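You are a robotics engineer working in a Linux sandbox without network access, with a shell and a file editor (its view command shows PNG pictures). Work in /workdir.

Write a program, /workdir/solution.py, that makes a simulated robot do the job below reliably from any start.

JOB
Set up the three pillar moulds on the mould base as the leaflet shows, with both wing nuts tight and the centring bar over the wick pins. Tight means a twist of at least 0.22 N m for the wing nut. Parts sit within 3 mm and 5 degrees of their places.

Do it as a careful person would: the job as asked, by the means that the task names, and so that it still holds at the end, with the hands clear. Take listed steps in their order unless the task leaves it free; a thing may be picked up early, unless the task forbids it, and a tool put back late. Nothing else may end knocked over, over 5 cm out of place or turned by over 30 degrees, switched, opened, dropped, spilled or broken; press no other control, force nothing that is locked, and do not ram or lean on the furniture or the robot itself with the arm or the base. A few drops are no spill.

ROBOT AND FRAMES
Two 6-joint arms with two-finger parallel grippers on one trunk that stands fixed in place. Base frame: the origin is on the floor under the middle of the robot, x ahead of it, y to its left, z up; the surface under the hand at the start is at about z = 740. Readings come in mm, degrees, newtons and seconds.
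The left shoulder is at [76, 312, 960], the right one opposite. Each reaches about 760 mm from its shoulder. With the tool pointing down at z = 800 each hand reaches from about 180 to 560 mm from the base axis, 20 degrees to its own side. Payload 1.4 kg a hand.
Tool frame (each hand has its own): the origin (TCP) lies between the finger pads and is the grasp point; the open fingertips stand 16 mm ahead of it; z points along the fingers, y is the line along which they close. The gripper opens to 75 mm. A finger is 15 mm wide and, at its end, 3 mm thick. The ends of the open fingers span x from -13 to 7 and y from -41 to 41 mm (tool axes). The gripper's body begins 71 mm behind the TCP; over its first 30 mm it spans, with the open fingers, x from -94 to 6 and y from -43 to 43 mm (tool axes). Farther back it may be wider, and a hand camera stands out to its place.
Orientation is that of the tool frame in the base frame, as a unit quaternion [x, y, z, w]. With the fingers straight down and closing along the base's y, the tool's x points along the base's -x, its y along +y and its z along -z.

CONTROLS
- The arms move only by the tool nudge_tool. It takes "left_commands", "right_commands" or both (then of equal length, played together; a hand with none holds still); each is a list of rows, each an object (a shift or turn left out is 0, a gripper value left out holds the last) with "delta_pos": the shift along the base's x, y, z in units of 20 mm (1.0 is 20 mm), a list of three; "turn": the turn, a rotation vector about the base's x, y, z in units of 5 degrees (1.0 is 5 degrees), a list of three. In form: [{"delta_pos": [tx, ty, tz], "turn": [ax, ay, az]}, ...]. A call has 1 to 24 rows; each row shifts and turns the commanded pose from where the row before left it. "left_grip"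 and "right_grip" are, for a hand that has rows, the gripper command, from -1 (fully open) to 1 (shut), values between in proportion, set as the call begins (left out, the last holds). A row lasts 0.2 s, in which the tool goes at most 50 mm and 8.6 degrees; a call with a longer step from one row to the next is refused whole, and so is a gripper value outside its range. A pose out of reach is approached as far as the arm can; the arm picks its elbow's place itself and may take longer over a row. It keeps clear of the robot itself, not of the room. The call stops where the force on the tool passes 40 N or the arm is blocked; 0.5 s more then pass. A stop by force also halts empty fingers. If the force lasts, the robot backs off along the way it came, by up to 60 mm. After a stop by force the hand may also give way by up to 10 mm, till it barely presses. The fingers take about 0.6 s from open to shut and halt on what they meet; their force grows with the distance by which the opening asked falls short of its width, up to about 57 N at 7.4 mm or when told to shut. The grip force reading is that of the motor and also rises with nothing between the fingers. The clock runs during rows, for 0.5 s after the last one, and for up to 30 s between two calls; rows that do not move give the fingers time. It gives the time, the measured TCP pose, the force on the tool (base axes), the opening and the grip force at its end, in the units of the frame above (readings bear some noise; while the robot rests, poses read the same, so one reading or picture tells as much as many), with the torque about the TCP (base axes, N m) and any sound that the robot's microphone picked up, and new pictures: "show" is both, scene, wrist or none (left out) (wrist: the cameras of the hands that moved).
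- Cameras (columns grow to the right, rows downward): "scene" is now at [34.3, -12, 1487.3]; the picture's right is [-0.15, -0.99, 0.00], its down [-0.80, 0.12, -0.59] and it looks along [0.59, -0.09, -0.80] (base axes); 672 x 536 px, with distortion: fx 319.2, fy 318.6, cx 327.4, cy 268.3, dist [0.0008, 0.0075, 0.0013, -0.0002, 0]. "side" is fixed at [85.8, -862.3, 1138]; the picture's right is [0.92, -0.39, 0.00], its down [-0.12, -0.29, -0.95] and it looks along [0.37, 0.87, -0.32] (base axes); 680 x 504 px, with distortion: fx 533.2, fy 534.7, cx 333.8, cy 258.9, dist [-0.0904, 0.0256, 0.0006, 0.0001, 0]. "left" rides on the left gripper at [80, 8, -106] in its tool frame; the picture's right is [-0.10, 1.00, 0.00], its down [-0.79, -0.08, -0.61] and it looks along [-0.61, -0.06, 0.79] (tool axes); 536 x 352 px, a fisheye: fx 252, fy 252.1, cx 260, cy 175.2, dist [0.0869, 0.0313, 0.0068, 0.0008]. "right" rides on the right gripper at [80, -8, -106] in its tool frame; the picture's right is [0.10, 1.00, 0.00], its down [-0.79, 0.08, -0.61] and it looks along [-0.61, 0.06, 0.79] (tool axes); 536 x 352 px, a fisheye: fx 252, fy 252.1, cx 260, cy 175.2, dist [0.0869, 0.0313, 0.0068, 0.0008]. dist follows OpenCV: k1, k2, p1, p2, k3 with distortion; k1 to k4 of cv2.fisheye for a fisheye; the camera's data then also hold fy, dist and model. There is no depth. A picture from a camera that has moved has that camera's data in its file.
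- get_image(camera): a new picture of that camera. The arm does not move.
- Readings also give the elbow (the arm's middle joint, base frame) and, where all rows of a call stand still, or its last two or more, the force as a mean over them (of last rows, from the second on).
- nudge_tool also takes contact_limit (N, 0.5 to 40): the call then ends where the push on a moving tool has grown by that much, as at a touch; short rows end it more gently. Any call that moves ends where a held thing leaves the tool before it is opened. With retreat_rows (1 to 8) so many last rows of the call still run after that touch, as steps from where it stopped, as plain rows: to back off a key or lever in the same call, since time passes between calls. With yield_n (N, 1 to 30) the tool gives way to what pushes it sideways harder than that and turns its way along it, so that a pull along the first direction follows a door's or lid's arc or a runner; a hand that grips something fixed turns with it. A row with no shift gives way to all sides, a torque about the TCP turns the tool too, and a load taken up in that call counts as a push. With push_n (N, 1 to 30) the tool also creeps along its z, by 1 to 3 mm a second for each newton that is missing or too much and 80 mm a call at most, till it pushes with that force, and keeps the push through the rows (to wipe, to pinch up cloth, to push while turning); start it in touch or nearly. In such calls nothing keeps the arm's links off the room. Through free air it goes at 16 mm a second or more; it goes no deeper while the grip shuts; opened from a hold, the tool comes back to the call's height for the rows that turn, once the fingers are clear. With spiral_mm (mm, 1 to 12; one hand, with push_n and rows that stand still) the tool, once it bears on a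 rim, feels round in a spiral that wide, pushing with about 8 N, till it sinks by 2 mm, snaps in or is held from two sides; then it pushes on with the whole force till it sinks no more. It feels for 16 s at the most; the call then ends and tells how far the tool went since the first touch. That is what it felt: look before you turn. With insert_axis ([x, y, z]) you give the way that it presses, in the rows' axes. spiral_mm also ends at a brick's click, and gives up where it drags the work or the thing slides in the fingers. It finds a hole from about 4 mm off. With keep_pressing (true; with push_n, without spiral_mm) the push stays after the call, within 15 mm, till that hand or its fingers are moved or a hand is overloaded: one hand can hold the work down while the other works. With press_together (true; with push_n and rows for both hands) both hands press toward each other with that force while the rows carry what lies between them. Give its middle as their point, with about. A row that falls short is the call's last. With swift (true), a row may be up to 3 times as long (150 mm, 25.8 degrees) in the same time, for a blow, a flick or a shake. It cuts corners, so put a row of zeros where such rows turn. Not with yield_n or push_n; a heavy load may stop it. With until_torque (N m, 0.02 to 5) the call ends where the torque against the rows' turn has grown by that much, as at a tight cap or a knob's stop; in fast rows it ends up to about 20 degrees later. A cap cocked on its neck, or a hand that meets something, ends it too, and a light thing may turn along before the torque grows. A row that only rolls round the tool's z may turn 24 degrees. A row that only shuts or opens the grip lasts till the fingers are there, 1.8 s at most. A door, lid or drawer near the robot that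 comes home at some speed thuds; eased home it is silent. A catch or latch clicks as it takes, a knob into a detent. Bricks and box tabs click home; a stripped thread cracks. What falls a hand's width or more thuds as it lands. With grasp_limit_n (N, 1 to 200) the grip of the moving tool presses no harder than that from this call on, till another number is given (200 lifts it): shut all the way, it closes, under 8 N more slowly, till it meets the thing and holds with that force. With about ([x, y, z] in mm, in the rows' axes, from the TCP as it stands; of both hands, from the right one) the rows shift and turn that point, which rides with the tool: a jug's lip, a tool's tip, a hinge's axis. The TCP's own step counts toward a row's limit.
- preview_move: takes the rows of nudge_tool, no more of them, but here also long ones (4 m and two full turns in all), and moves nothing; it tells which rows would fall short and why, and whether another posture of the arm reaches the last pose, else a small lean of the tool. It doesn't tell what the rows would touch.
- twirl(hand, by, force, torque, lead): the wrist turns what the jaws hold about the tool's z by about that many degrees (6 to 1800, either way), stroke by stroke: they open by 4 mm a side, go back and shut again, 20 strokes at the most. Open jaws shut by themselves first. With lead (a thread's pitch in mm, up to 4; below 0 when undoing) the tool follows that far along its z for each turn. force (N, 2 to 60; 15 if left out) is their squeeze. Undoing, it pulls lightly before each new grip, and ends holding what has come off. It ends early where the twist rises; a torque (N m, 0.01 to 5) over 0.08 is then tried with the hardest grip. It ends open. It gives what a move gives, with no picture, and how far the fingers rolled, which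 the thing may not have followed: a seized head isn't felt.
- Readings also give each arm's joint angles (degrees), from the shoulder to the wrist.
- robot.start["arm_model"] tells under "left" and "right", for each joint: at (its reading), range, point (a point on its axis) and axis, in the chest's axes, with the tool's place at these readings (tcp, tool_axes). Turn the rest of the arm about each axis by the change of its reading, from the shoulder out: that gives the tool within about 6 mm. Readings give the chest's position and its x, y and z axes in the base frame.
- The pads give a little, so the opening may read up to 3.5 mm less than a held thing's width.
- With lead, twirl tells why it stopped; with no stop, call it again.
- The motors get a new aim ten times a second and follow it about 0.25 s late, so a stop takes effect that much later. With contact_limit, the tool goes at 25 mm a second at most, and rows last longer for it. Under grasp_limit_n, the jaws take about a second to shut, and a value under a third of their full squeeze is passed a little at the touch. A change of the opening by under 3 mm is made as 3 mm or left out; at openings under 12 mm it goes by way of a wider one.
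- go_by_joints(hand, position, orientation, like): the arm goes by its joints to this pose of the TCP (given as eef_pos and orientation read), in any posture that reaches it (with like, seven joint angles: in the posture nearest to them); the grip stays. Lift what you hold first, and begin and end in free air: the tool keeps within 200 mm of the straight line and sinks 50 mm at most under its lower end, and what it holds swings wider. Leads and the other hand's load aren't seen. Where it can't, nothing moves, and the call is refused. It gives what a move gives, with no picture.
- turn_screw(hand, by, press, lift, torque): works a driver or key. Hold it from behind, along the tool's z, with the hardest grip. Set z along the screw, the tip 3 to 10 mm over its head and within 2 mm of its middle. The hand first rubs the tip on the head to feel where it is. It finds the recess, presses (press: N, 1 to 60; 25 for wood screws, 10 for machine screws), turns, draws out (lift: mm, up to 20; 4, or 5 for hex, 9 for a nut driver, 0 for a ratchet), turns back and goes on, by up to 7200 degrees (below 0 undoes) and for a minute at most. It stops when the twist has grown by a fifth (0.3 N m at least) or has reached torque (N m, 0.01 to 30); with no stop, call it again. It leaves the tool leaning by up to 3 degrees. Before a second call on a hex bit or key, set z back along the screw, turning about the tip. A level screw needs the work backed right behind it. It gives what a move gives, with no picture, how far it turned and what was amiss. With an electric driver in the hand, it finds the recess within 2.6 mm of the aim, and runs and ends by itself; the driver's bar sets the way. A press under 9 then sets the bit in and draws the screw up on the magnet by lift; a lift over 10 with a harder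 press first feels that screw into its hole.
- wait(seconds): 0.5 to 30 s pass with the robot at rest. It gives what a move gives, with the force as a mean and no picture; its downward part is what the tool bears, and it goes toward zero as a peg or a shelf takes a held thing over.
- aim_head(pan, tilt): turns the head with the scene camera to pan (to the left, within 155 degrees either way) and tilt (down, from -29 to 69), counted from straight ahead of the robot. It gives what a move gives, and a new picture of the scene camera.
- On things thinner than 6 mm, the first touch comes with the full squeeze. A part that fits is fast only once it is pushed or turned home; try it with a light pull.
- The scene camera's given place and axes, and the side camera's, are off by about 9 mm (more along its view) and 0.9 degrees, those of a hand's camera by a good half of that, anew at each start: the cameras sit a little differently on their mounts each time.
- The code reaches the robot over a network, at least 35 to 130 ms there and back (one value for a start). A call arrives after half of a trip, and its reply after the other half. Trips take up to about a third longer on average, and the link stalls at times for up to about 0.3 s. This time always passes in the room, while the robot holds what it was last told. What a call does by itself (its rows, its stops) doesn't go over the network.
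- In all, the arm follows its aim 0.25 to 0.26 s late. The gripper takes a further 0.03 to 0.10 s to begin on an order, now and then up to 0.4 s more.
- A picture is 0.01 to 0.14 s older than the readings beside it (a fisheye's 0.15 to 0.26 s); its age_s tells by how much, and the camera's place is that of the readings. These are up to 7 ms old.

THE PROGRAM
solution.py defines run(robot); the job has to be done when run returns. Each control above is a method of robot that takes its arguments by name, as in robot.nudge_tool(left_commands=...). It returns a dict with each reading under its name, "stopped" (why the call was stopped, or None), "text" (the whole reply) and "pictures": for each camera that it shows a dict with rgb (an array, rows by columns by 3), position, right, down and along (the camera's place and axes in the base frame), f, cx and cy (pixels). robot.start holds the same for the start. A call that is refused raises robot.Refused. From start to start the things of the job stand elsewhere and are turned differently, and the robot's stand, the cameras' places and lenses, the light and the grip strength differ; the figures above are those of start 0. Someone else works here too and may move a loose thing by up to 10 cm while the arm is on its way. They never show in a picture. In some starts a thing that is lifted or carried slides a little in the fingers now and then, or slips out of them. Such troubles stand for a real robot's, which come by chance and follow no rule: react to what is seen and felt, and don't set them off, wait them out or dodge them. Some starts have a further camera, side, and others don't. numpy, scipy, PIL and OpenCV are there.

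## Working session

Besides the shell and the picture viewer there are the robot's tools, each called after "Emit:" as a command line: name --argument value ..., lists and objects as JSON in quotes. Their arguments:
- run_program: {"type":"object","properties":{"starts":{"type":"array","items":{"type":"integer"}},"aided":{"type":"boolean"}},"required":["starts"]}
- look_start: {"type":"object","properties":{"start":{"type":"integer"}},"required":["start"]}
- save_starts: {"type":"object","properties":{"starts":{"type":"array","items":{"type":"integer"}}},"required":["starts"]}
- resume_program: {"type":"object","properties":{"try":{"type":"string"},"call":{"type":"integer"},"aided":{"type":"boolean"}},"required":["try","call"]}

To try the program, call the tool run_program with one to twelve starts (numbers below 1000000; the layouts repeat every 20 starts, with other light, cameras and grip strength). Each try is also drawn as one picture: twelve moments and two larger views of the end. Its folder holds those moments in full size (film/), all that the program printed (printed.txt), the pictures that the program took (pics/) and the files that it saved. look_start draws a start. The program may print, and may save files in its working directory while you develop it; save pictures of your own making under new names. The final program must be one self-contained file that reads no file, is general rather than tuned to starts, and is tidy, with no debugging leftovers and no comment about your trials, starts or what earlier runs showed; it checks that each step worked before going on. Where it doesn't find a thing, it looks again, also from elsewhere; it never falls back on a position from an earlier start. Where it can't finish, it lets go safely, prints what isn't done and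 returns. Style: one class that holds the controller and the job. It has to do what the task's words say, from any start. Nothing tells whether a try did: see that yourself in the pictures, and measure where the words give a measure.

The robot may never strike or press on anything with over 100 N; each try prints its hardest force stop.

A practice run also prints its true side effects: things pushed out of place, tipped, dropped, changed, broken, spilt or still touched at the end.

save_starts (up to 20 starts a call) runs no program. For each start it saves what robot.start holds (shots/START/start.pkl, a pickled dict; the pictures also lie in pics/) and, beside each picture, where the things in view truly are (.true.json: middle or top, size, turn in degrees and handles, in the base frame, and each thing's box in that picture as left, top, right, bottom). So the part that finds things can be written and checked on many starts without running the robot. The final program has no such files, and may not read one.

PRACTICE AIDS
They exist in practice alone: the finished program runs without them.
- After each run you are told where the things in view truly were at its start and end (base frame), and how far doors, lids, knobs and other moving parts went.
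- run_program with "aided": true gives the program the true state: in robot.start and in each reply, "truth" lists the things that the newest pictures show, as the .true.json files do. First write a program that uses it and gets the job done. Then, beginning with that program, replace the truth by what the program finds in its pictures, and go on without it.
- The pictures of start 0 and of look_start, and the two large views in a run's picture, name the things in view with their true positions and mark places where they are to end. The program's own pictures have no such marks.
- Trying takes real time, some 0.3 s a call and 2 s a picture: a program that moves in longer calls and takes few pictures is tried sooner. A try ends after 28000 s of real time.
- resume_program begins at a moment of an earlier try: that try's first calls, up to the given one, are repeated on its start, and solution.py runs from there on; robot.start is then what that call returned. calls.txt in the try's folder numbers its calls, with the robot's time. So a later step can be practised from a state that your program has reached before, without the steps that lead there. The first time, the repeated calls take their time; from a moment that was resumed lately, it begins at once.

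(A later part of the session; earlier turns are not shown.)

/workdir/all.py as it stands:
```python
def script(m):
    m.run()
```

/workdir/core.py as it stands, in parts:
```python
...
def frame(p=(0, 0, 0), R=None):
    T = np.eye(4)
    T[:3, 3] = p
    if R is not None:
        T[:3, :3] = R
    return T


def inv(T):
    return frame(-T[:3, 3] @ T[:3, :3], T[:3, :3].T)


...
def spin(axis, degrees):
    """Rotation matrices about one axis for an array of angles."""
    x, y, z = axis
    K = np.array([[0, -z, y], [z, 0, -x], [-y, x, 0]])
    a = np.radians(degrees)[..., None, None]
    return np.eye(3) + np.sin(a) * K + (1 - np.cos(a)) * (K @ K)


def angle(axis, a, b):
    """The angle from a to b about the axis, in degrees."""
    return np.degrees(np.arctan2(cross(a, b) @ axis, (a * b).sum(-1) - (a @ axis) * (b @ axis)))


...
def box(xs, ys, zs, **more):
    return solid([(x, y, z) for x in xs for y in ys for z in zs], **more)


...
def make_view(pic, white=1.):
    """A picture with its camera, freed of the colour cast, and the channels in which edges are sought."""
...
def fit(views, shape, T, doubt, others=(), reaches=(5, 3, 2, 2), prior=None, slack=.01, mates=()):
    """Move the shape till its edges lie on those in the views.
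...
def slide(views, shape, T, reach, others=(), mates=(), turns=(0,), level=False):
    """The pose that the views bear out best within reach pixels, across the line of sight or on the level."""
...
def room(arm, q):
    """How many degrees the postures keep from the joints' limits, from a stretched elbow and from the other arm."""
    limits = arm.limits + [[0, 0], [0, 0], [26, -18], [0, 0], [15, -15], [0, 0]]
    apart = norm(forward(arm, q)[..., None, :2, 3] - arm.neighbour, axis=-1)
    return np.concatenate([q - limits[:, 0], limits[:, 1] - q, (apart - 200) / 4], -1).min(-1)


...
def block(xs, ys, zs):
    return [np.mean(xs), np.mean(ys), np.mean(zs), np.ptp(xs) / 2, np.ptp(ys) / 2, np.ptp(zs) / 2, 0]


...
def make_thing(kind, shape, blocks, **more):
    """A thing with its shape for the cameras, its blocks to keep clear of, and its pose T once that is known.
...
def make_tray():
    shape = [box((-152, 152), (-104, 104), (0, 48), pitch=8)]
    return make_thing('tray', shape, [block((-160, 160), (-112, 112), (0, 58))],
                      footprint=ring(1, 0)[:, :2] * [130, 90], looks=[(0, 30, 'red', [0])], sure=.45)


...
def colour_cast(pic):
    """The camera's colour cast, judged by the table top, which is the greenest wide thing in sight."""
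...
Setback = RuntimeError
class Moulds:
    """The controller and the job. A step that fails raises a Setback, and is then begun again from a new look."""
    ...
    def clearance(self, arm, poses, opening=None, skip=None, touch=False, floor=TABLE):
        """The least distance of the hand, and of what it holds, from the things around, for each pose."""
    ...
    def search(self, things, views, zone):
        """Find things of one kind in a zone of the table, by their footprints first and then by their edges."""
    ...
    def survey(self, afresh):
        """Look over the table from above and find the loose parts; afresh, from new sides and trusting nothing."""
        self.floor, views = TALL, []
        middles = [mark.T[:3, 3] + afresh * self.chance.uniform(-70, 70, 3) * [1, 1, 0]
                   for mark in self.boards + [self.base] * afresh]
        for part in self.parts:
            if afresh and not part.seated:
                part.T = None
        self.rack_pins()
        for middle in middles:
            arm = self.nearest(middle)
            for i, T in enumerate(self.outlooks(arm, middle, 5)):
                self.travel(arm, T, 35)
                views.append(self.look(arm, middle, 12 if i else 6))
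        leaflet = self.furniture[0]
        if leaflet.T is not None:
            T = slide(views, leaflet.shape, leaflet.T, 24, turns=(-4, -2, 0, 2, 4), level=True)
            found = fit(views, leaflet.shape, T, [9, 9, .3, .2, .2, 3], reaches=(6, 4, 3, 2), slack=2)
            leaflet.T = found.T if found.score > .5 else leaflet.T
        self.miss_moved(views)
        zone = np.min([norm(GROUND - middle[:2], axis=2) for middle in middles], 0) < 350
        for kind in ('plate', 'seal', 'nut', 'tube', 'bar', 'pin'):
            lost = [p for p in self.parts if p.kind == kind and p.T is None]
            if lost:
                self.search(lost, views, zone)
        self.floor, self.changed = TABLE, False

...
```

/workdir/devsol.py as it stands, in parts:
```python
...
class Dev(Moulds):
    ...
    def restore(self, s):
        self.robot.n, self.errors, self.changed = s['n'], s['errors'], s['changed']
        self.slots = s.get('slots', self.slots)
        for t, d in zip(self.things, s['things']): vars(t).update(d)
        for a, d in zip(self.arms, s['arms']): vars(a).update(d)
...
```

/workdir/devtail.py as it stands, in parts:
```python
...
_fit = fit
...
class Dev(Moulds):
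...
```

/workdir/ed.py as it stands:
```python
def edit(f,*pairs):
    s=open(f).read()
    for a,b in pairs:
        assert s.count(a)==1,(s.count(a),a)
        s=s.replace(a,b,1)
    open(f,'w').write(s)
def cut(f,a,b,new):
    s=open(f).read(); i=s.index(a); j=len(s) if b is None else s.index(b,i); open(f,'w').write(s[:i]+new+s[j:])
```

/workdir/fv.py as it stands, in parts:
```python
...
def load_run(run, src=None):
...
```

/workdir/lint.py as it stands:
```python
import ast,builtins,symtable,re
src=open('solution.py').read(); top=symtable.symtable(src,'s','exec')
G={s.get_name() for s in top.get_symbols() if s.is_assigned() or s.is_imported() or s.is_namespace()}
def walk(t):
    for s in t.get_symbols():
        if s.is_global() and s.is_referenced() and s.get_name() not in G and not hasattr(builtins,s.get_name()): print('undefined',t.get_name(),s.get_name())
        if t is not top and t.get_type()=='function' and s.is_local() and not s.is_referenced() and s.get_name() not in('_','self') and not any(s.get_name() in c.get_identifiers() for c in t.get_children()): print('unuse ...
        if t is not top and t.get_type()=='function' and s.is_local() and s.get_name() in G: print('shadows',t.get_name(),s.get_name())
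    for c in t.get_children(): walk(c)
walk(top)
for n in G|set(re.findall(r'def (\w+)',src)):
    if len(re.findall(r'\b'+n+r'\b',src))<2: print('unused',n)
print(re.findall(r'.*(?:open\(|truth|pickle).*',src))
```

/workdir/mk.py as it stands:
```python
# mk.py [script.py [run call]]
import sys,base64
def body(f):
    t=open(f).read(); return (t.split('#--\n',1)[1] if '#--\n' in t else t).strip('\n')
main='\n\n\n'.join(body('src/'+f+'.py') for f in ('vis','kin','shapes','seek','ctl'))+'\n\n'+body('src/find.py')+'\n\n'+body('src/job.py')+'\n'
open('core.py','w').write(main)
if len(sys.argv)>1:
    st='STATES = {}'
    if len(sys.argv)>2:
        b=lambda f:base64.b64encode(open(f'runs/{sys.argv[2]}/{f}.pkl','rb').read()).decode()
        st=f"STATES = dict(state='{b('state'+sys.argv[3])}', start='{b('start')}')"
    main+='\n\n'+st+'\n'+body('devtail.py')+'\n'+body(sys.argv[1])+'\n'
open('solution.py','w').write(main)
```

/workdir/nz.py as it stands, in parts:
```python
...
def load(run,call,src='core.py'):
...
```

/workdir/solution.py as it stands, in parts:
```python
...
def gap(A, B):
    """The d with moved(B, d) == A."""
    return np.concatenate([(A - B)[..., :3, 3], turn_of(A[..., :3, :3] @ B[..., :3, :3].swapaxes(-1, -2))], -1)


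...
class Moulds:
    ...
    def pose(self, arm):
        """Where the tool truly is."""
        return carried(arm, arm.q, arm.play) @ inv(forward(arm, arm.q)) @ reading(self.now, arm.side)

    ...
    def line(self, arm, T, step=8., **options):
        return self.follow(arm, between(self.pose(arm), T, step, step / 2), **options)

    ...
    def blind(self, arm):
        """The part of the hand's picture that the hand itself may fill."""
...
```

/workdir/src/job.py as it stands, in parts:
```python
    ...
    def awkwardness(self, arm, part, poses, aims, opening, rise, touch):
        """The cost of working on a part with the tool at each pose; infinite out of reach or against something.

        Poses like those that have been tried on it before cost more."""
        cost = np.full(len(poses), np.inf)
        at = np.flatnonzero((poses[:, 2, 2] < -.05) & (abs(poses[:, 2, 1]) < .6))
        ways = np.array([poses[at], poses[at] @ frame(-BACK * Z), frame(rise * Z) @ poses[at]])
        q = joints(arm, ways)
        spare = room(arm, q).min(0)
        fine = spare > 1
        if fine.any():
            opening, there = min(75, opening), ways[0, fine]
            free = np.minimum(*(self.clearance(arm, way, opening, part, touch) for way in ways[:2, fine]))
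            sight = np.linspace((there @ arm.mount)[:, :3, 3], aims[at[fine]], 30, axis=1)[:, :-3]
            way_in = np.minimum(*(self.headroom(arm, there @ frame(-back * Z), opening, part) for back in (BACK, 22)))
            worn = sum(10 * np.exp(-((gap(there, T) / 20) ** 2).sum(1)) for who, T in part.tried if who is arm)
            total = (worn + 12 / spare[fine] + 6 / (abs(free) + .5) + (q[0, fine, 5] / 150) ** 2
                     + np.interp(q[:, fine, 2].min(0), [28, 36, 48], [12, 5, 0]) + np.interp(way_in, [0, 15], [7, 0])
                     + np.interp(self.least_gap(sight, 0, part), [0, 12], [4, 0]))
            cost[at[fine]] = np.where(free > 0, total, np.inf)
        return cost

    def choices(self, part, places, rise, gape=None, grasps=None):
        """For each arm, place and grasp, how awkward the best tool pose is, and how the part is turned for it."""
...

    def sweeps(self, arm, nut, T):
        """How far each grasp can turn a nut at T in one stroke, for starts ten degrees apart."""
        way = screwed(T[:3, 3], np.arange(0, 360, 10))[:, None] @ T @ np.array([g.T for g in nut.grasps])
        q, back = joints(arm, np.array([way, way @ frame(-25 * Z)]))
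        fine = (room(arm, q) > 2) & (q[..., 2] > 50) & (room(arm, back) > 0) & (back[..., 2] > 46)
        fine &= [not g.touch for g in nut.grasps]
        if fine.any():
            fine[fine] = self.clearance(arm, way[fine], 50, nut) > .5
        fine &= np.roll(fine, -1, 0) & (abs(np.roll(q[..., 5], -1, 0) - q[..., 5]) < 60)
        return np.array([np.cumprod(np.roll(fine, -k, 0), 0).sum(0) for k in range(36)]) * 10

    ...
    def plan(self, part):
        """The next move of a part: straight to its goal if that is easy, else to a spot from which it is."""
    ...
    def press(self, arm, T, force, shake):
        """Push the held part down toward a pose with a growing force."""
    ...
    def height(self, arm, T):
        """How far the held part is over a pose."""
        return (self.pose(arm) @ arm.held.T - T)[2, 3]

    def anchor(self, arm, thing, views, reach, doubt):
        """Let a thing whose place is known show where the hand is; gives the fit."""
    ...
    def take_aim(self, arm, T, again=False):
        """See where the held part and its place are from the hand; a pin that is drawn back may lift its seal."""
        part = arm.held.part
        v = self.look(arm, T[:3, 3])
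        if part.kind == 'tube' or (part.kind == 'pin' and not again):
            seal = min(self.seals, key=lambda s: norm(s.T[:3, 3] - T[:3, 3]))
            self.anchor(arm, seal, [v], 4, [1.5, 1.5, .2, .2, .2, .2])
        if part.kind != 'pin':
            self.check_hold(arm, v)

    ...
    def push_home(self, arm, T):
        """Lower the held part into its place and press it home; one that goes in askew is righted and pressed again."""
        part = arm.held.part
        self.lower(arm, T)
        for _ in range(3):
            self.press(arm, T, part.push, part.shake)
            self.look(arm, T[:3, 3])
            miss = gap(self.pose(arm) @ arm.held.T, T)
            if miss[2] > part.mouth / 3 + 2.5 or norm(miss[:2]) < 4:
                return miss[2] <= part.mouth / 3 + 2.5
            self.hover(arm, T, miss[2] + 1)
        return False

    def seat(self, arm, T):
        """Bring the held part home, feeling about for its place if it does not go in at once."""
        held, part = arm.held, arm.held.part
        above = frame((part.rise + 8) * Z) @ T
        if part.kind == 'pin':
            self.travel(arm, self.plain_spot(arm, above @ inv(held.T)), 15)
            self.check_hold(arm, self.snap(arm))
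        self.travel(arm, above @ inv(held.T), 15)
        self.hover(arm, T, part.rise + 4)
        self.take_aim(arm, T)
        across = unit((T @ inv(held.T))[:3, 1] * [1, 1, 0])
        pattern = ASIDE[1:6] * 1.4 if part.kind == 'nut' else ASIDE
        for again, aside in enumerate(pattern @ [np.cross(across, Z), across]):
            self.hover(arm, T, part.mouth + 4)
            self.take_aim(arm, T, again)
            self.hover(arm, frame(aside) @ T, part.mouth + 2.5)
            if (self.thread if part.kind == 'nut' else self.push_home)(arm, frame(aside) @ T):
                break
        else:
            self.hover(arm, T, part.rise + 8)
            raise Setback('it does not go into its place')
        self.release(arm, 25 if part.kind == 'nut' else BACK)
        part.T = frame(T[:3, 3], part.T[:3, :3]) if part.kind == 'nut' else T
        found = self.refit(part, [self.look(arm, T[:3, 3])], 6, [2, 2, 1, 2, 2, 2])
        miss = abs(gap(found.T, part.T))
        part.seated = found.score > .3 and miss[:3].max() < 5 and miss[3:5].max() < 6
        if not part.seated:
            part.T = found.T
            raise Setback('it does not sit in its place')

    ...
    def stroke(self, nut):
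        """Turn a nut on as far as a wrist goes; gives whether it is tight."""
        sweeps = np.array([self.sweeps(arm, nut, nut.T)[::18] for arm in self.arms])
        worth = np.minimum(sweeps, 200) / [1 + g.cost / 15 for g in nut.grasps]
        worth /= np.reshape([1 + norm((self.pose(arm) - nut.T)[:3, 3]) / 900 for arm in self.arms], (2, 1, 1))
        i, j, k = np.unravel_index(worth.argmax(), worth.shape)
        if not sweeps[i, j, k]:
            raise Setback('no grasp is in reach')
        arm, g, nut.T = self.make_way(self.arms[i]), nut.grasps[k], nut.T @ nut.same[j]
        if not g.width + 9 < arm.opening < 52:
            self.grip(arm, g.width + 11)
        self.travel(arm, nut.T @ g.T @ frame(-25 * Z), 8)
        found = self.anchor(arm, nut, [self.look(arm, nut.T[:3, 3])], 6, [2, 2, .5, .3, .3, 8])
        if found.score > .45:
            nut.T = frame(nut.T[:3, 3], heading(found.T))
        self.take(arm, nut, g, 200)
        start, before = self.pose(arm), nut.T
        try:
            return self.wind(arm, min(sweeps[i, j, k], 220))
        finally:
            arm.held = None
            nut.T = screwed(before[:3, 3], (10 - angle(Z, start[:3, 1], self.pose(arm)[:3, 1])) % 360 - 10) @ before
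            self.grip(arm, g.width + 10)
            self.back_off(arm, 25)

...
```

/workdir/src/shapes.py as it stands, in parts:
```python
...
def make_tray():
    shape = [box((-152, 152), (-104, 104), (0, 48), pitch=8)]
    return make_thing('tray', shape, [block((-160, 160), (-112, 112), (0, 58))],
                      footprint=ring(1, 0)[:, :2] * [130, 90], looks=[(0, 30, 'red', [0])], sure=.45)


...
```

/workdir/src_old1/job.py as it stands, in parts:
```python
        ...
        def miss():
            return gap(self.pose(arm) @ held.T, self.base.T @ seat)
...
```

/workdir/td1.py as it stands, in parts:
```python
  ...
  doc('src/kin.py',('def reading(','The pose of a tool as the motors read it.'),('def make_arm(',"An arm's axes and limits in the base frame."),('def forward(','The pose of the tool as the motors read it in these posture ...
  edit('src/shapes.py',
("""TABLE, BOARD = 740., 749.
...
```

```bash
cd /workdir; python - <<'E'
from ed import *
edit('src/job.py',
('''    def sweeps(self, arm, nut, T):
        """How far each grasp can turn a nut at T in one stroke, for starts ten degrees apart."""
''','''    def sweeps(self, arm, nut, T, elbow=50):
        """How far each grasp can turn a nut at T in one stroke with the elbow that bent; starts ten degrees apart."""
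'''),
('''(q[..., 2] > 50) & (room(arm, back) > 0) & (back[..., 2] > 46)''','''(q[..., 2] > elbow) & (room(arm, back) > 0) & (back[..., 2] > elbow - 4)'''),
('''        if fine.any():
            fine[fine] = self.clearance(arm, way[fine], 50, nut) > .5
''','''        for k in np.flatnonzero(fine.any(0)):
            fine[fine[:, k], k] = self.clearance(arm, way[fine[:, k], k], nut.grasps[k].width + 11, nut) > .5
'''),
('''        sweeps = np.array([self.sweeps(arm, nut, nut.T)[::18] for arm in self.arms])
        worth =''','''        for elbow in (50, 42, 34):
            sweeps = np.array([self.sweeps(arm, nut, nut.T, elbow)[::18] for arm in self.arms])
            if sweeps.any():
                break
        else:
            raise Setback('no grasp is in reach')
        worth ='''),
('''        if not sweeps[i, j, k]:
            raise Setback('no grasp is in reach')
''',''),
('''        if not g.width + 9 < arm.opening < 52:
''','''        if not 9 < arm.opening - g.width < 13:
'''))
E
python mk.py; cat > nz2.py <<'E'
from nz import *
S,m=load('051_start317',993); nut=m.nuts[1]
print(nut.T[:3,3], m.base.T[:3,3], S.angle(S.Z,S.X,m.base.T[:3,0]))
base0=m.base.T; seated=[(p,S.inv(base0)@p.T) for p in m.parts if p.seated]
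def cover(elbow):
    ok=[]
    for off in 0,3.3,6.7:
        T=S.frame([*nut.T[:2,3],853],S.spin(S.Z,off))
        s=np.max([m.sweeps(arm,nut,T,elbow).max(1) for arm in m.arms],0); ok.append(np.maximum(s[:18],s[18:])>0)
    return (~np.array(ok)).sum()*3.3
for p in m.parts:
    if not p.seated: p.T=None
for f in m.furniture: f.T=None
for y in (-250,-150,-50,50):
  for x in (540,575,600,625,650):
    out=[]
    for yaw in (-60,-30,0,30,60):
        m.base.T=S.frame([x,y,base0[2,3]],S.spin(S.Z,yaw))@S.frame(-106*S.X)
        for p,rel in seated: p.T=m.base.T@rel
        out.append('/'.join('%d'%cover(e) for e in (50,42,34)))
    print(x,y,*['%10s'%o for o in out],flush=True)
E
time python nz2.py; cat layouts.txt | head -24
```

```text
[572.3   1.7 856.7] [472.9 -35.1 740.7] 20.31062189907492
540 -250      0/0/0      0/0/0      0/0/0      0/0/0      0/0/0
575 -250      0/0/0      0/0/0      0/0/0      0/0/0      0/0/0
600 -250      0/0/0      0/0/0      0/0/0      0/0/0      0/0/0
625 -250      0/0/0      0/0/0      0/0/0      0/0/0      0/0/0
650 -250      6/0/0    46/26/6      0/0/0    42/16/3      6/3/0
540 -150      0/0/0      0/0/0      0/0/0      0/0/0      0/0/0
575 -150      0/0/0      0/0/0      0/0/0      0/0/0      0/0/0
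600 -150      0/0/0      0/0/0      0/0/0      0/0/0      0/0/0
625 -150      0/0/0     19/6/0      3/0/0      3/0/0     19/9/0
650 -150     19/3/0   36/29/26   75/33/13   79/36/16   36/26/19
540 -50      0/0/0      0/0/0      0/0/0      0/0/0      0/0/0
575 -50      0/0/0      0/0/0      3/0/0      0/0/0      0/0/0
600 -50      0/0/0      6/3/0    42/23/6      0/0/0      0/0/0
625 -50     19/6/0   49/29/13   75/62/49    59/36/3     36/6/0
650 -50   72/36/26   92/66/56   95/79/75  128/85/69   82/46/39
540 50      0/0/0      0/0/0      0/0/0      0/0/0      0/0/0
575 50      0/0/0      0/0/0      0/0/0      0/0/0      0/0/0
600 50      3/0/0      0/0/0     13/3/0      0/0/0      0/0/0
625 50    29/26/6     29/0/0   66/42/19     16/6/3      3/0/0
650 50   69/42/29  105/69/59   92/72/69   56/39/26    49/16/6
== start 0 ['left', 'right', 'scene', 'side']
  black bag          [140.0, 815.0, 949.0] None yaw None tilt None None
  centring bar       [410.0, -443.0, 764.0] [152.0, 16.0, 12.0] yaw -1.0 tilt 0 [758.0, 770.0]
  clamp board        [410.0, -345.0, 749.0] [220.0, 260.0, 18.0] yaw -90.0 tilt 0 [740.0, 758.0]
  clamp plate        [410.0, -371.0, 761.0] [236.0, 56.0, 6.0] yaw 0.0 tilt 0 [758.0, 764.0]
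  large mould tube   [408.0, 257.0, 789.0] [49.0, 49.0, 80.0] yaw -85.0 tilt 0 [749.0, 829.0]
  large seal         [328.0, 187.0, 755.0] [57.0, 57.0, 13.0] yaw 122.0 tilt 0 [749.0, 762.0]
  medium mould tube  [470.0, 360.0, 761.0] [41.0, 41.0, 80.0] yaw -179.0 tilt 90 [740.0, 781.0]
  medium seal        [301.0, 93.0, 755.0] [49.0, 49.0, 13.0] yaw -111.0 tilt 22 [737.0, 773.0]
  mould base         [400.0, -120.0, 798.0] [240.0, 84.0, 116.0] yaw -178.0 tilt 0 [740.0, 856.0]
  small mould tube   [396.0, 46.0, 757.0] [33.0, 33.0, 80.0] yaw -2.0 tilt 90 [733.0, 780.0]
  small seal         [549.0, 208.0, 753.0] [41.0, 41.0, 13.0] yaw -70.0 tilt 19 [738.0, 768.0]
  wick pin           [501.0, 135.0, 814.0] [4.0, 4.0, 126.0] yaw -90.0 tilt 1 [751.0, 877.0]
  wick pin           [501.0, 274.0, 814.0] [4.0, 4.0, 126.0] yaw -90.0 tilt 1 [751.0, 877.0]
  wick pin           [502.0, 204.0, 814.0] [4.0, 4.0, 126.0] yaw -90.0 tilt 1 [751.0, 877.0]
  wing nut           [423.0, -222.0, 748.0] [39.0, 15.0, 20.0] yaw 66.0 tilt 92 [735.0, 761.0]
  wing nut           [521.0, -255.0, 755.0] [39.0, 15.0, 20.0] yaw 103.0 tilt 116 [744.0, 766.0]
== start 1 ['left', 'right', 'scene', 'side']
  black bag          [140.0, 766.0, 949.0] None yaw None tilt None None
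  centring bar       [390.0, -549.0, 746.0] [152.0, 16.0, 12.0] yaw -169.0 tilt 0 [740.0, 752.0]
  clamp board        [410.0, -395.0, 749.0] [220.0, 260.0, 18.0] yaw -90.0 tilt 0 [740.0, 758.0]
  clamp plate        [410.0, -421.0, 761.0] [236.0, 56.0, 6.0] yaw 0.0 tilt 0 [758.0, 764.0]
  large mould tube   [474.0, 181.0, 789.0] [49.0, 49.0, 80.0] yaw 33.0 tilt 0 [749.0, 829.0]
  large seal         [311.0, 246.0, 755.0] [57.0, 57.0, 13.0] yaw 29.0 tilt 0 [749.0, 762.0]
real	0m41.913s
user	0m41.850s
sys	0m0.099s
```

```bash
cd /workdir; grep "mould base" layouts.txt | python -c "
import sys,re,numpy as np
for i,l in enumerate(sys.stdin):
    c=np.array(eval(l[l.index('['):l.index(']')+1])); y=float(re.search(r'yaw (\S+)',l).group(1)); d=106*np.array([np.cos(np.radians(y)),np.sin(np.radians(y))]); p=max(c[:2]+d,c[:2]-d,key=lambda p:p[0]); print(i,c[:2],y,p.round())
"; grep -h "MOVED base" runs/04[4-9]*/log.txt runs/051*/log.txt | cut -c1-150
```

```text
0 [ 400. -120.] -178.0 [ 506. -116.]
1 [ 382. -100.] 148.0 [ 472. -156.]
2 [405. -63.] 175.0 [511. -72.]
3 [ 484. -177.] 148.0 [ 574. -233.]
4 [ 435. -111.] 39.0 [517. -44.]
5 [396. -34.] 171.0 [501. -51.]
6 [517. -85.] 100.0 [ 535. -189.]
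7 [ 376. -114.] -149.0 [467. -59.]
8 [ 353. -206.] 178.0 [ 459. -210.]
9 [ 441. -280.] -178.0 [ 547. -276.]
10 [ 478. -157.] -70.0 [ 514. -257.]
11 [ 427. -111.] 159.0 [ 526. -149.]
12 [ 482. -173.] 16.0 [ 584. -144.]
13 [326. -75.] 59.0 [381.  16.]
14 [ 395. -113.] -30.0 [ 487. -166.]
15 [ 455. -118.] -29.0 [ 548. -169.]
16 [351. -32.] 103.0 [ 375. -135.]
17 [481. -36.] 20.0 [581.   0.]
18 [412. -57.] 168.0 [516. -79.]
19 [441.  77.] 8.0 [546.  92.]
>> MOVED base [ 9.6 -2.4  0.   0.   0.   4.4] [([414.0, -64.0, 798.0], 180.0)]
>> MOVED base [-1.6  4.2  0.   0.   0.   2.1] [([480.0, -31.0, 798.0], 23.0)]
```

```bash
cd /workdir; python - <<'E'
from ed import *
edit('src/shapes.py',
('''    shape = [box((-152, 152), (-104, 104), (0, 48), pitch=8)]
    return make_thing('tray', shape, [block((-160, 160), (-112, 112), (0, 58))],
''','''    shape = [box((-154, 154), (-105, 105), (0, 39), pitch=8, style='top')]
    return make_thing('tray', shape, [block((-155, 155), (-106, 106), (0, 43)), block((-135, 135), (-86, 86), (0, 58))],
'''))
edit('src/find.py',
('''        leaflet = self.furniture[0]
        if leaflet.T is not None:
            T = slide(views, leaflet.shape, leaflet.T, 24, turns=(-4, -2, 0, 2, 4), level=True)
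            found = fit(views, leaflet.shape, T, [9, 9, .3, .2, .2, 3], reaches=(6, 4, 3, 2), slack=2)
            leaflet.T = found.T if found.score > .5 else leaflet.T
''','''        for thing in self.furniture:
            if thing.T is not None:
                T = slide(views, thing.shape, thing.T, 24, turns=(-4, -2, 0, 2, 4), level=True)
                found = fit(views, thing.shape, T, [9, 9, .3, .2, .2, 3], reaches=(6, 4, 3, 2), slack=2)
                thing.T = found.T if found.score > .8 * thing.sure else thing.T
'''))
E
python mk.py; ls runs/050_start307/pics | sort -n | head -8; cat > tz4.py <<'E'
import glob,json,pickle,sys,numpy as np,importlib.util,os
from PIL import Image
np.set_printoptions(precision=0,suppress=True,linewidth=220)
def mod(src):
    spec=importlib.util.spec_from_file_location('S',src); S=importlib.util.module_from_spec(spec); spec.loader.exec_module(S); return S
A,B=mod('sol_050.py'),mod('core.py')
st=pickle.load(open('runs/051_start307/start.pkl','rb'))
for p in st['pictures'].values(): p['rgb']=np.full((352,536,3),100,np.uint8)
for d in sorted(glob.glob('runs/04[4567]_start*')+glob.glob('runs/050_start*')):
    fs=sorted([f for f in glob.glob(d+'/pics/*scene.png') if not os.path.basename(f).startswith('000')])
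    if not fs: continue
    pic=json.load(open(fs[0][:-3]+'json')); pic['rgb']=np.array(Image.open(fs[0]).convert('RGB')); out=[]
    for S in A,B:
        m=S.Moulds(S.Bag(start=st)); vs=[S.make_view(pic,S.colour_cast(pic))]; x,y=np.moveaxis(S.GROUND,2,0)
        m.search([m.base],vs,x<700)
        if m.base.T is None: out.append('no base'); continue
        sc=[]; c=m.candidate
        def cand(*a): f=c(*a); sc.append(f); return f
        m.candidate=cand; t=m.furniture[1]; m.search([t],vs,x>m.base.T[0,3]+90)
        out.append(f"{None if t.T is None else t.T[:2,3]} {0 if t.T is None else S.angle(S.Z,S.X,t.T[:3,0]):.0f} worth {[round(float(f.worth),2) for f in sorted(sc,key=lambda f:-f.worth)[:2]]}")
    print(d[5:],len(fs),*['%-42s'%o for o in out],flush=True)
E
time python tz4.py
```

```text
000_left.json
000_left.png
000_right.json
000_right.png
000_scene.json
000_scene.png
000_side.json
000_side.png
044_start0 1 [ 647. -569.] 1 worth [0.71, 0.66]         [ 655. -576.] 1 worth [0.9, 0.85]         
044_start1 1 [ 621. -603.] 0 worth [0.7, 0.65]          [ 627. -606.] -1 worth [0.82, 0.71]       
044_start11 1 [ 693. -569.] -2 worth [0.68, 0.68]        [ 690. -574.] -0 worth [0.9, 0.85]        
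044_start15 1 [ 644. -592.] 1 worth [0.63, 0.59]         [ 652. -593.] 1 worth [0.83, 0.77]        
044_start19 1 [ 637. -465.] -0 worth [0.72, 0.67]        [ 643. -470.] 0 worth [0.86, 0.84]        
044_start2 1 [ 695. -607.] 0 worth [0.64, 0.59]         [ 703. -615.] 0 worth [0.84, 0.79]        
045_start1 1 [ 621. -603.] 0 worth [0.69, 0.65]         [ 619. -611.] 2 worth [0.74, 0.7]         
045_start13 1 [ 582. -560.] -0 worth [0.73, 0.67]        [ 589. -567.] -1 worth [0.95, 0.89]       
045_start14 1 [ 634. -608.] 0 worth [0.73, 0.65]         [ 641. -616.] 0 worth [0.93, 0.87]        
045_start16 1 [ 638. -495.] 1 worth [0.68, 0.63]         [ 636. -497.] 2 worth [0.74, 0.74]        
045_start17 1 [ 693. -519.] 1 worth [0.69, 0.64]         [ 701. -526.] 1 worth [0.86, 0.8]         
045_start18 1 [ 628. -502.] 0 worth [0.67, 0.63]         [ 636. -509.] 0 worth [0.85, 0.79]        
045_start2 1 [ 695. -607.] 0 worth [0.65, 0.61]         [ 703. -615.] 0 worth [0.83, 0.79]        
045_start4 1 [ 652. -617.] -0 worth [0.71, 0.64]        [ 654. -624.] 1 worth [0.86, 0.84]        
045_start6 1 [ 765. -566.] 1 worth [0.65, 0.63]         [ 771. -572.] 1 worth [0.85, 0.81]        
045_start8 1 [ 591. -686.] 0 worth [0.76, 0.71]         [ 597. -694.] -0 worth [0.95, 0.9]        
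046_start103 1 [ 731. -646.] 2 worth [0.69, 0.64]         [ 740. -654.] 1 worth [0.85, 0.82]        
046_start105 1 [ 663. -584.] 0 worth [0.73, 0.69]         [ 669. -590.] -0 worth [0.94, 0.89]       
046_start107 1 [ 608. -627.] 1 worth [0.71, 0.68]         [ 614. -634.] 1 worth [0.94, 0.9]         
046_start109 1 [ 710. -734.] 1 worth [0.71, 0.64]         [ 711. -743.] 2 worth [0.86, 0.84]        
046_start110 1 [ 739. -656.] 1 worth [0.68, 0.64]         [ 747. -664.] 1 worth [0.83, 0.79]        
046_start111 1 [ 705. -564.] 1 worth [0.63, 0.59]         [ 713. -570.] 1 worth [0.82, 0.77]        
046_start112 1 [ 687. -652.] 1 worth [0.73, 0.69]         [ 695. -660.] 1 worth [0.86, 0.82]        
046_start13 1 [ 582. -560.] -1 worth [0.72, 0.66]        [ 589. -567.] -1 worth [0.94, 0.87]       
046_start16 1 [ 638. -495.] 1 worth [0.68, 0.61]         [ 645. -501.] 1 worth [0.8, 0.74]         
046_start17 1 [ 693. -520.] 0 worth [0.7, 0.56]          [ 702. -526.] 0 worth [0.85, 0.81]        
046_start2 1 [ 695. -607.] -0 worth [0.65, 0.6]         [ 703. -615.] -0 worth [0.85, 0.82]       
046_start6 1 [ 770. -566.] 0 worth [0.69, 0.64]         [ 772. -572.] 1 worth [0.85, 0.81]        
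047_start200 1 [ 640. -594.] 1 worth [0.71, 0.66]         [ 646. -600.] -0 worth [0.91, 0.87]       
047_start201 1 [ 629. -603.] 0 worth [0.68, 0.62]         [ 636. -611.] -0 worth [0.84, 0.78]       
047_start203 1 [ 732. -664.] 1 worth [0.63, 0.63]         [ 737. -673.] 1 worth [0.84, 0.79]        
047_start204 1 [ 630. -623.] -0 worth [0.7, 0.66]         [ 638. -631.] -0 worth [0.92, 0.87]       
047_start208 1 [ 603. -662.] 1 worth [0.74, 0.69]         [ 610. -670.] 0 worth [0.95, 0.91]        
047_start209 1 [ 717. -713.] 1 worth [0.74, 0.71]         [ 721. -722.] 1 worth [0.83, 0.82]        
047_start214 1 [ 636. -616.] -0 worth [0.72, 0.67]        [ 644. -624.] -0 worth [0.91, 0.86]       
047_start215 1 [ 710. -595.] 0 worth [0.7, 0.65]          [ 719. -603.] 0 worth [0.88, 0.83]        
047_start218 1 [ 652. -520.] 1 worth [0.7, 0.66]          [ 660. -525.] 1 worth [0.9, 0.85]         
047_start219 1 [ 650. -447.] 2 worth [0.72, 0.65]         [ 657. -452.] 2 worth [0.87, 0.84]        
050_start302 1 [ 680. -614.] 1 worth [0.71, 0.66]         [ 689. -621.] 1 worth [0.89, 0.84]        
050_start305 1 [ 627. -560.] -0 worth [0.68, 0.61]        [ 635. -567.] -0 worth [0.86, 0.81]       
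050_start306 1 [ 750. -588.] -0 worth [0.72, 0.66]        [ 750. -594.] 1 worth [0.85, 0.75]        
050_start307 1 [ 576. -588.] 2 worth [0.67, 0.63]         [ 591. -597.] 1 worth [0.88, 0.86]        
050_start310 1 [ 746. -678.] 1 worth [0.7, 0.66]          [ 756. -686.] 1 worth [0.88, 0.84]        
050_start311 1 [ 715. -569.] 0 worth [0.72, 0.66]         [ 726. -575.] 1 worth [0.87, 0.84]        
050_start312 1 [ 729. -673.] 0 worth [0.72]               [ 731. -680.] 2 worth [0.87]              
050_start313 1 [ 596. -573.] 0 worth [0.72, 0.67]         [ 602. -579.] -1 worth [0.95, 0.89]       
050_start316 1 [ 642. -508.] 0 worth [0.69, 0.65]         [ 649. -513.] -0 worth [0.88, 0.84]       
050_start317 1 [ 688. -503.] -0 worth [0.68, 0.63]        [ 698. -509.] 0 worth [0.87, 0.81]        
real	3m26.042s
user	3m25.459s
sys	0m1.346s
```

```bash
cd /workdir; python - <<'E'
from ed import *
edit('src/shapes.py',("looks=[(0, 30, 'red', [0])], sure=.45)","looks=[(0, 30, 'red', [0])], sure=.52)"))
edit('src/job.py',
('''            self.anchor(arm, seal, [v], 4, [1.5, 1.5, .2, .2, .2, .2])
''','''            found = self.anchor(arm, seal, [v], 4, [1.5, 1.5, .2, .2, .2, .2])
            if v.placed and found.seen > 50 and found.score < .15:
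                seal.seated = False
                raise LookupError(f'the {seal.name} has left its place')
'''),
('''        """Lower the held part into its place and press it home; one that goes in askew is righted and pressed again."""
''','''        """Lower the held part into its place and press it home; one that goes in askew is righted and pressed again.

        A tube that is in already is not shaken, as it could prise its seal up."""
'''),
('''            self.press(arm, T, part.push, part.shake)
''','''            self.press(arm, T, part.push, part.shake * (part.kind != 'tube' or self.height(arm, T) > 2))
'''),
('''        part.seated = found.score > .3 and miss[:3].max() < 5 and miss[3:5].max() < 6
''','''        part.seated = found.score > .8 * part.sure and miss[:3].max() < 5 and miss[3:5].max() < 6
'''))
E
python mk.py all.py; cat > bz2.py <<'E'
import sys,re,pickle,glob,numpy as np,cv2
sys.path.insert(0,'src')
from fv import load_run
np.set_printoptions(precision=1,suppress=True,linewidth=220)
run='051_start307'; L=open(f'runs/{run}/log.txt').read().split('\n')
marks=[int(l.split('call ')[1].split()[0]) for l in L if l.startswith('== MARK')]
S,m,F,view=load_run(run,'solution.py')
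m.robot=S.Bag(n=0); S.Dev.restore(m,pickle.load(open(f'runs/{run}/state{marks[1]}.pkl','rb')))
tray=m.furniture[1]
SN=[s for s in pickle.load(open(f'runs/{run}/snaps.pkl','rb')) if marks[0]<s['n']<marks[1]][:10]; vs=[]
for s in SN:
    v=view(s['n'],s['side'],s['T']); arm=getattr(m,s['side']); m.now={**m.now,arm.side+'_opening':s['opening']}
    dark=(v.smooth.max(2)<.55*v.level)&(np.ptp(v.smooth,axis=2)<.12*v.level)
    v.free=1-cv2.dilate(cv2.morphologyEx(m.blind(arm)&dark,cv2.MORPH_OPEN,np.ones((3,3))),np.ones((7,7))); vs.append(v)
T=S.slide(vs,tray.shape,tray.T,24,turns=(-4,-2,0,2,4),level=True)
f=S._fit(vs,tray.shape,T,[9,9,.3,.2,.2,3],reaches=(6,4,3,2),slack=2); print(S.gap(f.T,tray.T),f.score)
S.Dev.restore(m,pickle.load(open(f'runs/{run}/state1291.pkl','rb'))); bar=m.bar
i=next(i for i,l in enumerate(L) if l.startswith('>> INSPECT centring bar'))
bar.T=max([F[int(re.search(r'fit#(\d+)',l).group(1))] for l in L[i-45:i] if 'centring bar pic' in l],key=lambda f:f['score'])['T']
print(bar.T[:3,3],'head estimate',m.choices(bar,[bar.T],30)[0].min(-1).ravel())
tray.T=f.T; print('refined',m.choices(bar,[bar.T],30)[0].min(-1).ravel(), m.plan(bar).cost)
E
python bz2.py
```

```text
[ 16.5 -15.1  -0.4   0.5  -0.1  -1.8] 0.5234856380990507
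[ 406.2 -542.4  745.9] head estimate [inf inf]
refined [inf 1.2] 4.141821282665293
```

```bash
cd /workdir; python - <<'E'
from ed import *
edit('src/job.py',
('''        miss = abs(gap(found.T, part.T))
        part.seated = found.score > .8 * part.sure and''','''        miss, least = abs(gap(found.T, part.T)), .3 if part.kind in ('pin', 'nut') else .5
        part.seated = found.score > least and'''))
E
python mk.py all.py; (time python dry.py 17 7 13 2>&1 | tail -12) 2>&1 | cut -c1-260; python mk.py; awk 'length>120{print FILENAME": "FNR}' solution.py; python lint.py 2>&1 | tail -8; diff sol_050.py solution.py
```

```text
The moulds are set up.
17 26 545 874 0  sel:l3.5 sem:l9.5 ses:l3.2 pil:l8.7 pim:l8.1 pis:l7.5 tul:l9.5 tum:l3.1 tus:l2.5 plc:r15.2 nuw:r9.7* nuw:r1.8 nuw:r11.5* nuw:r9.8* nuw:l6.5 bac:r5.3
The moulds are set up.
7 23 538 885 0  sel:l3.4 sem:l2.8 ses:l5.0 pil:l7.3 pim:l7.6 pis:l8.1 tul:l4.8 tum:l8.4 tus:l11.6* tus:r2.4 plc:r5.1 nuw:r12.2* nuw:r2.8 nuw:r13.2* nuw:r1.5 bac:r4.8
The moulds are set up.
13 29 572 900 0  sel:l3.8 sem:l3.7 ses:l3.3 pil:l5.9 pim:l5.9 pis:l7.4 tul:l2.5 tum:l2.8 tus:l12.6* tus:l2.8 plc:r4.8 nuw:r18.2* nuw:r9.1* nuw:r1.6 nuw:r12.3* nuw:r7.3* nuw:r2.6 bac:r4.1

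real	1m20.316s
user	1m20.170s
sys	0m0.287s
unused local genexpr .0
shadows genexpr _
unused local lookout T
unused local genexpr .0
shadows seat_bar _
shadows persist _
unused __init__
[]
626,628c626,628
<     shape = [box((-152, 152), (-104, 104), (0, 48), pitch=8)]
<     return make_thing('tray', shape, [block((-160, 160), (-112, 112), (0, 58))],
<                       footprint=ring(1, 0)[:, :2] * [130, 90], looks=[(0, 30, 'red', [0])], sure=.45)
---
>     shape = [box((-154, 154), (-105, 105), (0, 39), pitch=8, style='top')]
>     return make_thing('tray', shape, [block((-155, 155), (-106, 106), (0, 43)), block((-135, 135), (-86, 86), (0, 58))],
>                       footprint=ring(1, 0)[:, :2] * [130, 90], looks=[(0, 30, 'red', [0])], sure=.52)
1351,1355c1351,1355
<         leaflet = self.furniture[0]
<         if leaflet.T is not None:
<             T = slide(views, leaflet.shape, leaflet.T, 24, turns=(-4, -2, 0, 2, 4), level=True)
<             found = fit(views, leaflet.shape, T, [9, 9, .3, .2, .2, 3], reaches=(6, 4, 3, 2), slack=2)
<             leaflet.T = found.T if found.score > .5 else leaflet.T
---
>         for thing in self.furniture:
>             if thing.T is not None:
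>                 T = slide(views, thing.shape, thing.T, 24, turns=(-4, -2, 0, 2, 4), level=True)
>                 found = fit(views, thing.shape, T, [9, 9, .3, .2, .2, 3], reaches=(6, 4, 3, 2), slack=2)
>                 thing.T = found.T if found.score > .8 * thing.sure else thing.T
1525,1526c1525,1526
<     def sweeps(self, arm, nut, T):
<         """How far each grasp can turn a nut at T in one stroke, for starts ten degrees apart."""
---
>     def sweeps(self, arm, nut, T, elbow=50):
>         """How far each grasp can turn a nut at T in one stroke with the elbow that bent; starts ten degrees apart."""
1529c1529
<         fine = (room(arm, q) > 2) & (q[..., 2] > 50) & (room(arm, back) > 0) & (back[..., 2] > 46)
---
>         fine = (room(arm, q) > 2) & (q[..., 2] > elbow) & (room(arm, back) > 0) & (back[..., 2] > elbow - 4)
1531,1532c1531,1532
<         if fine.any():
<             fine[fine] = self.clearance(arm, way[fine], 50, nut) > .5
---
>         for k in np.flatnonzero(fine.any(0)):
>             fine[fine[:, k], k] = self.clearance(arm, way[fine[:, k], k], nut.grasps[k].width + 11, nut) > .5
1711c1711,1714
<             self.anchor(arm, seal, [v], 4, [1.5, 1.5, .2, .2, .2, .2])
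---
>             found = self.anchor(arm, seal, [v], 4, [1.5, 1.5, .2, .2, .2, .2])
>             if v.placed and found.seen > 50 and found.score < .15:
>                 seal.seated = False
>                 raise LookupError(f'the {seal.name} has left its place')
1730c1733,1735
<         """Lower the held part into its place and press it home; one that goes in askew is righted and pressed again."""
---
>         """Lower the held part into its place and press it home; one that goes in askew is righted and pressed again.
> 
>         A tube that is in already is not shaken, as it could prise its seal up."""
1734c1739
<             self.press(arm, T, part.push, part.shake)
---
>             self.press(arm, T, part.push, part.shake * (part.kind != 'tube' or self.height(arm, T) > 2))
1766,1767c1771,1772
<         miss = abs(gap(found.T, part.T))
<         part.seated = found.score > .3 and miss[:3].max() < 5 and miss[3:5].max() < 6
---
>         miss, least = abs(gap(found.T, part.T)), .3 if part.kind in ('pin', 'nut') else .5
>         part.seated = found.score > least and miss[:3].max() < 5 and miss[3:5].max() < 6
1802c1807,1812
<         sweeps = np.array([self.sweeps(arm, nut, nut.T)[::18] for arm in self.arms])
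---
>         for elbow in (50, 42, 34):
>             sweeps = np.array([self.sweeps(arm, nut, nut.T, elbow)[::18] for arm in self.arms])
>             if sweeps.any():
>                 break
>         else:
>             raise Setback('no grasp is in reach')
1806,1807d1815
<         if not sweeps[i, j, k]:
<             raise Setback('no grasp is in reach')
1809c1817
<         if not g.width + 9 < arm.opening < 52:
---
>         if not 9 < arm.opening - g.width < 13:
```

```bash
cd /workdir; python - <<'E'
from ed import *
edit('src/job.py',
('''        if not 9 < arm.opening - g.width < 13:
''','''        if not 9 < arm.opening - g.width < 13:
            self.line(arm, frame(12 * Z) @ self.pose(arm))
'''))
E
python mk.py all.py; python dry.py 17 2>&1 | tail -2 | cut -c1-200; python mk.py; awk 'length>120{print FILENAME": "FNR}' solution.py; python -c "import ast;ast.parse(open('solution.py').read())"; cp solution.py sol_053.py; grep -c "pickle\|open(" solution.py
```

```text
The moulds are set up.
17 25 545 874 0  sel:l3.5 sem:l9.5 ses:l3.2 pil:l8.7 pim:l8.1 pis:l7.5 tul:l9.5 tum:l3.1 tus:l2.5 plc:r15.2 nuw:r9.7* nuw:r1.8 nuw:r11.5* nuw:r9.8* nuw:l6.5 bac:r5.3
0
```

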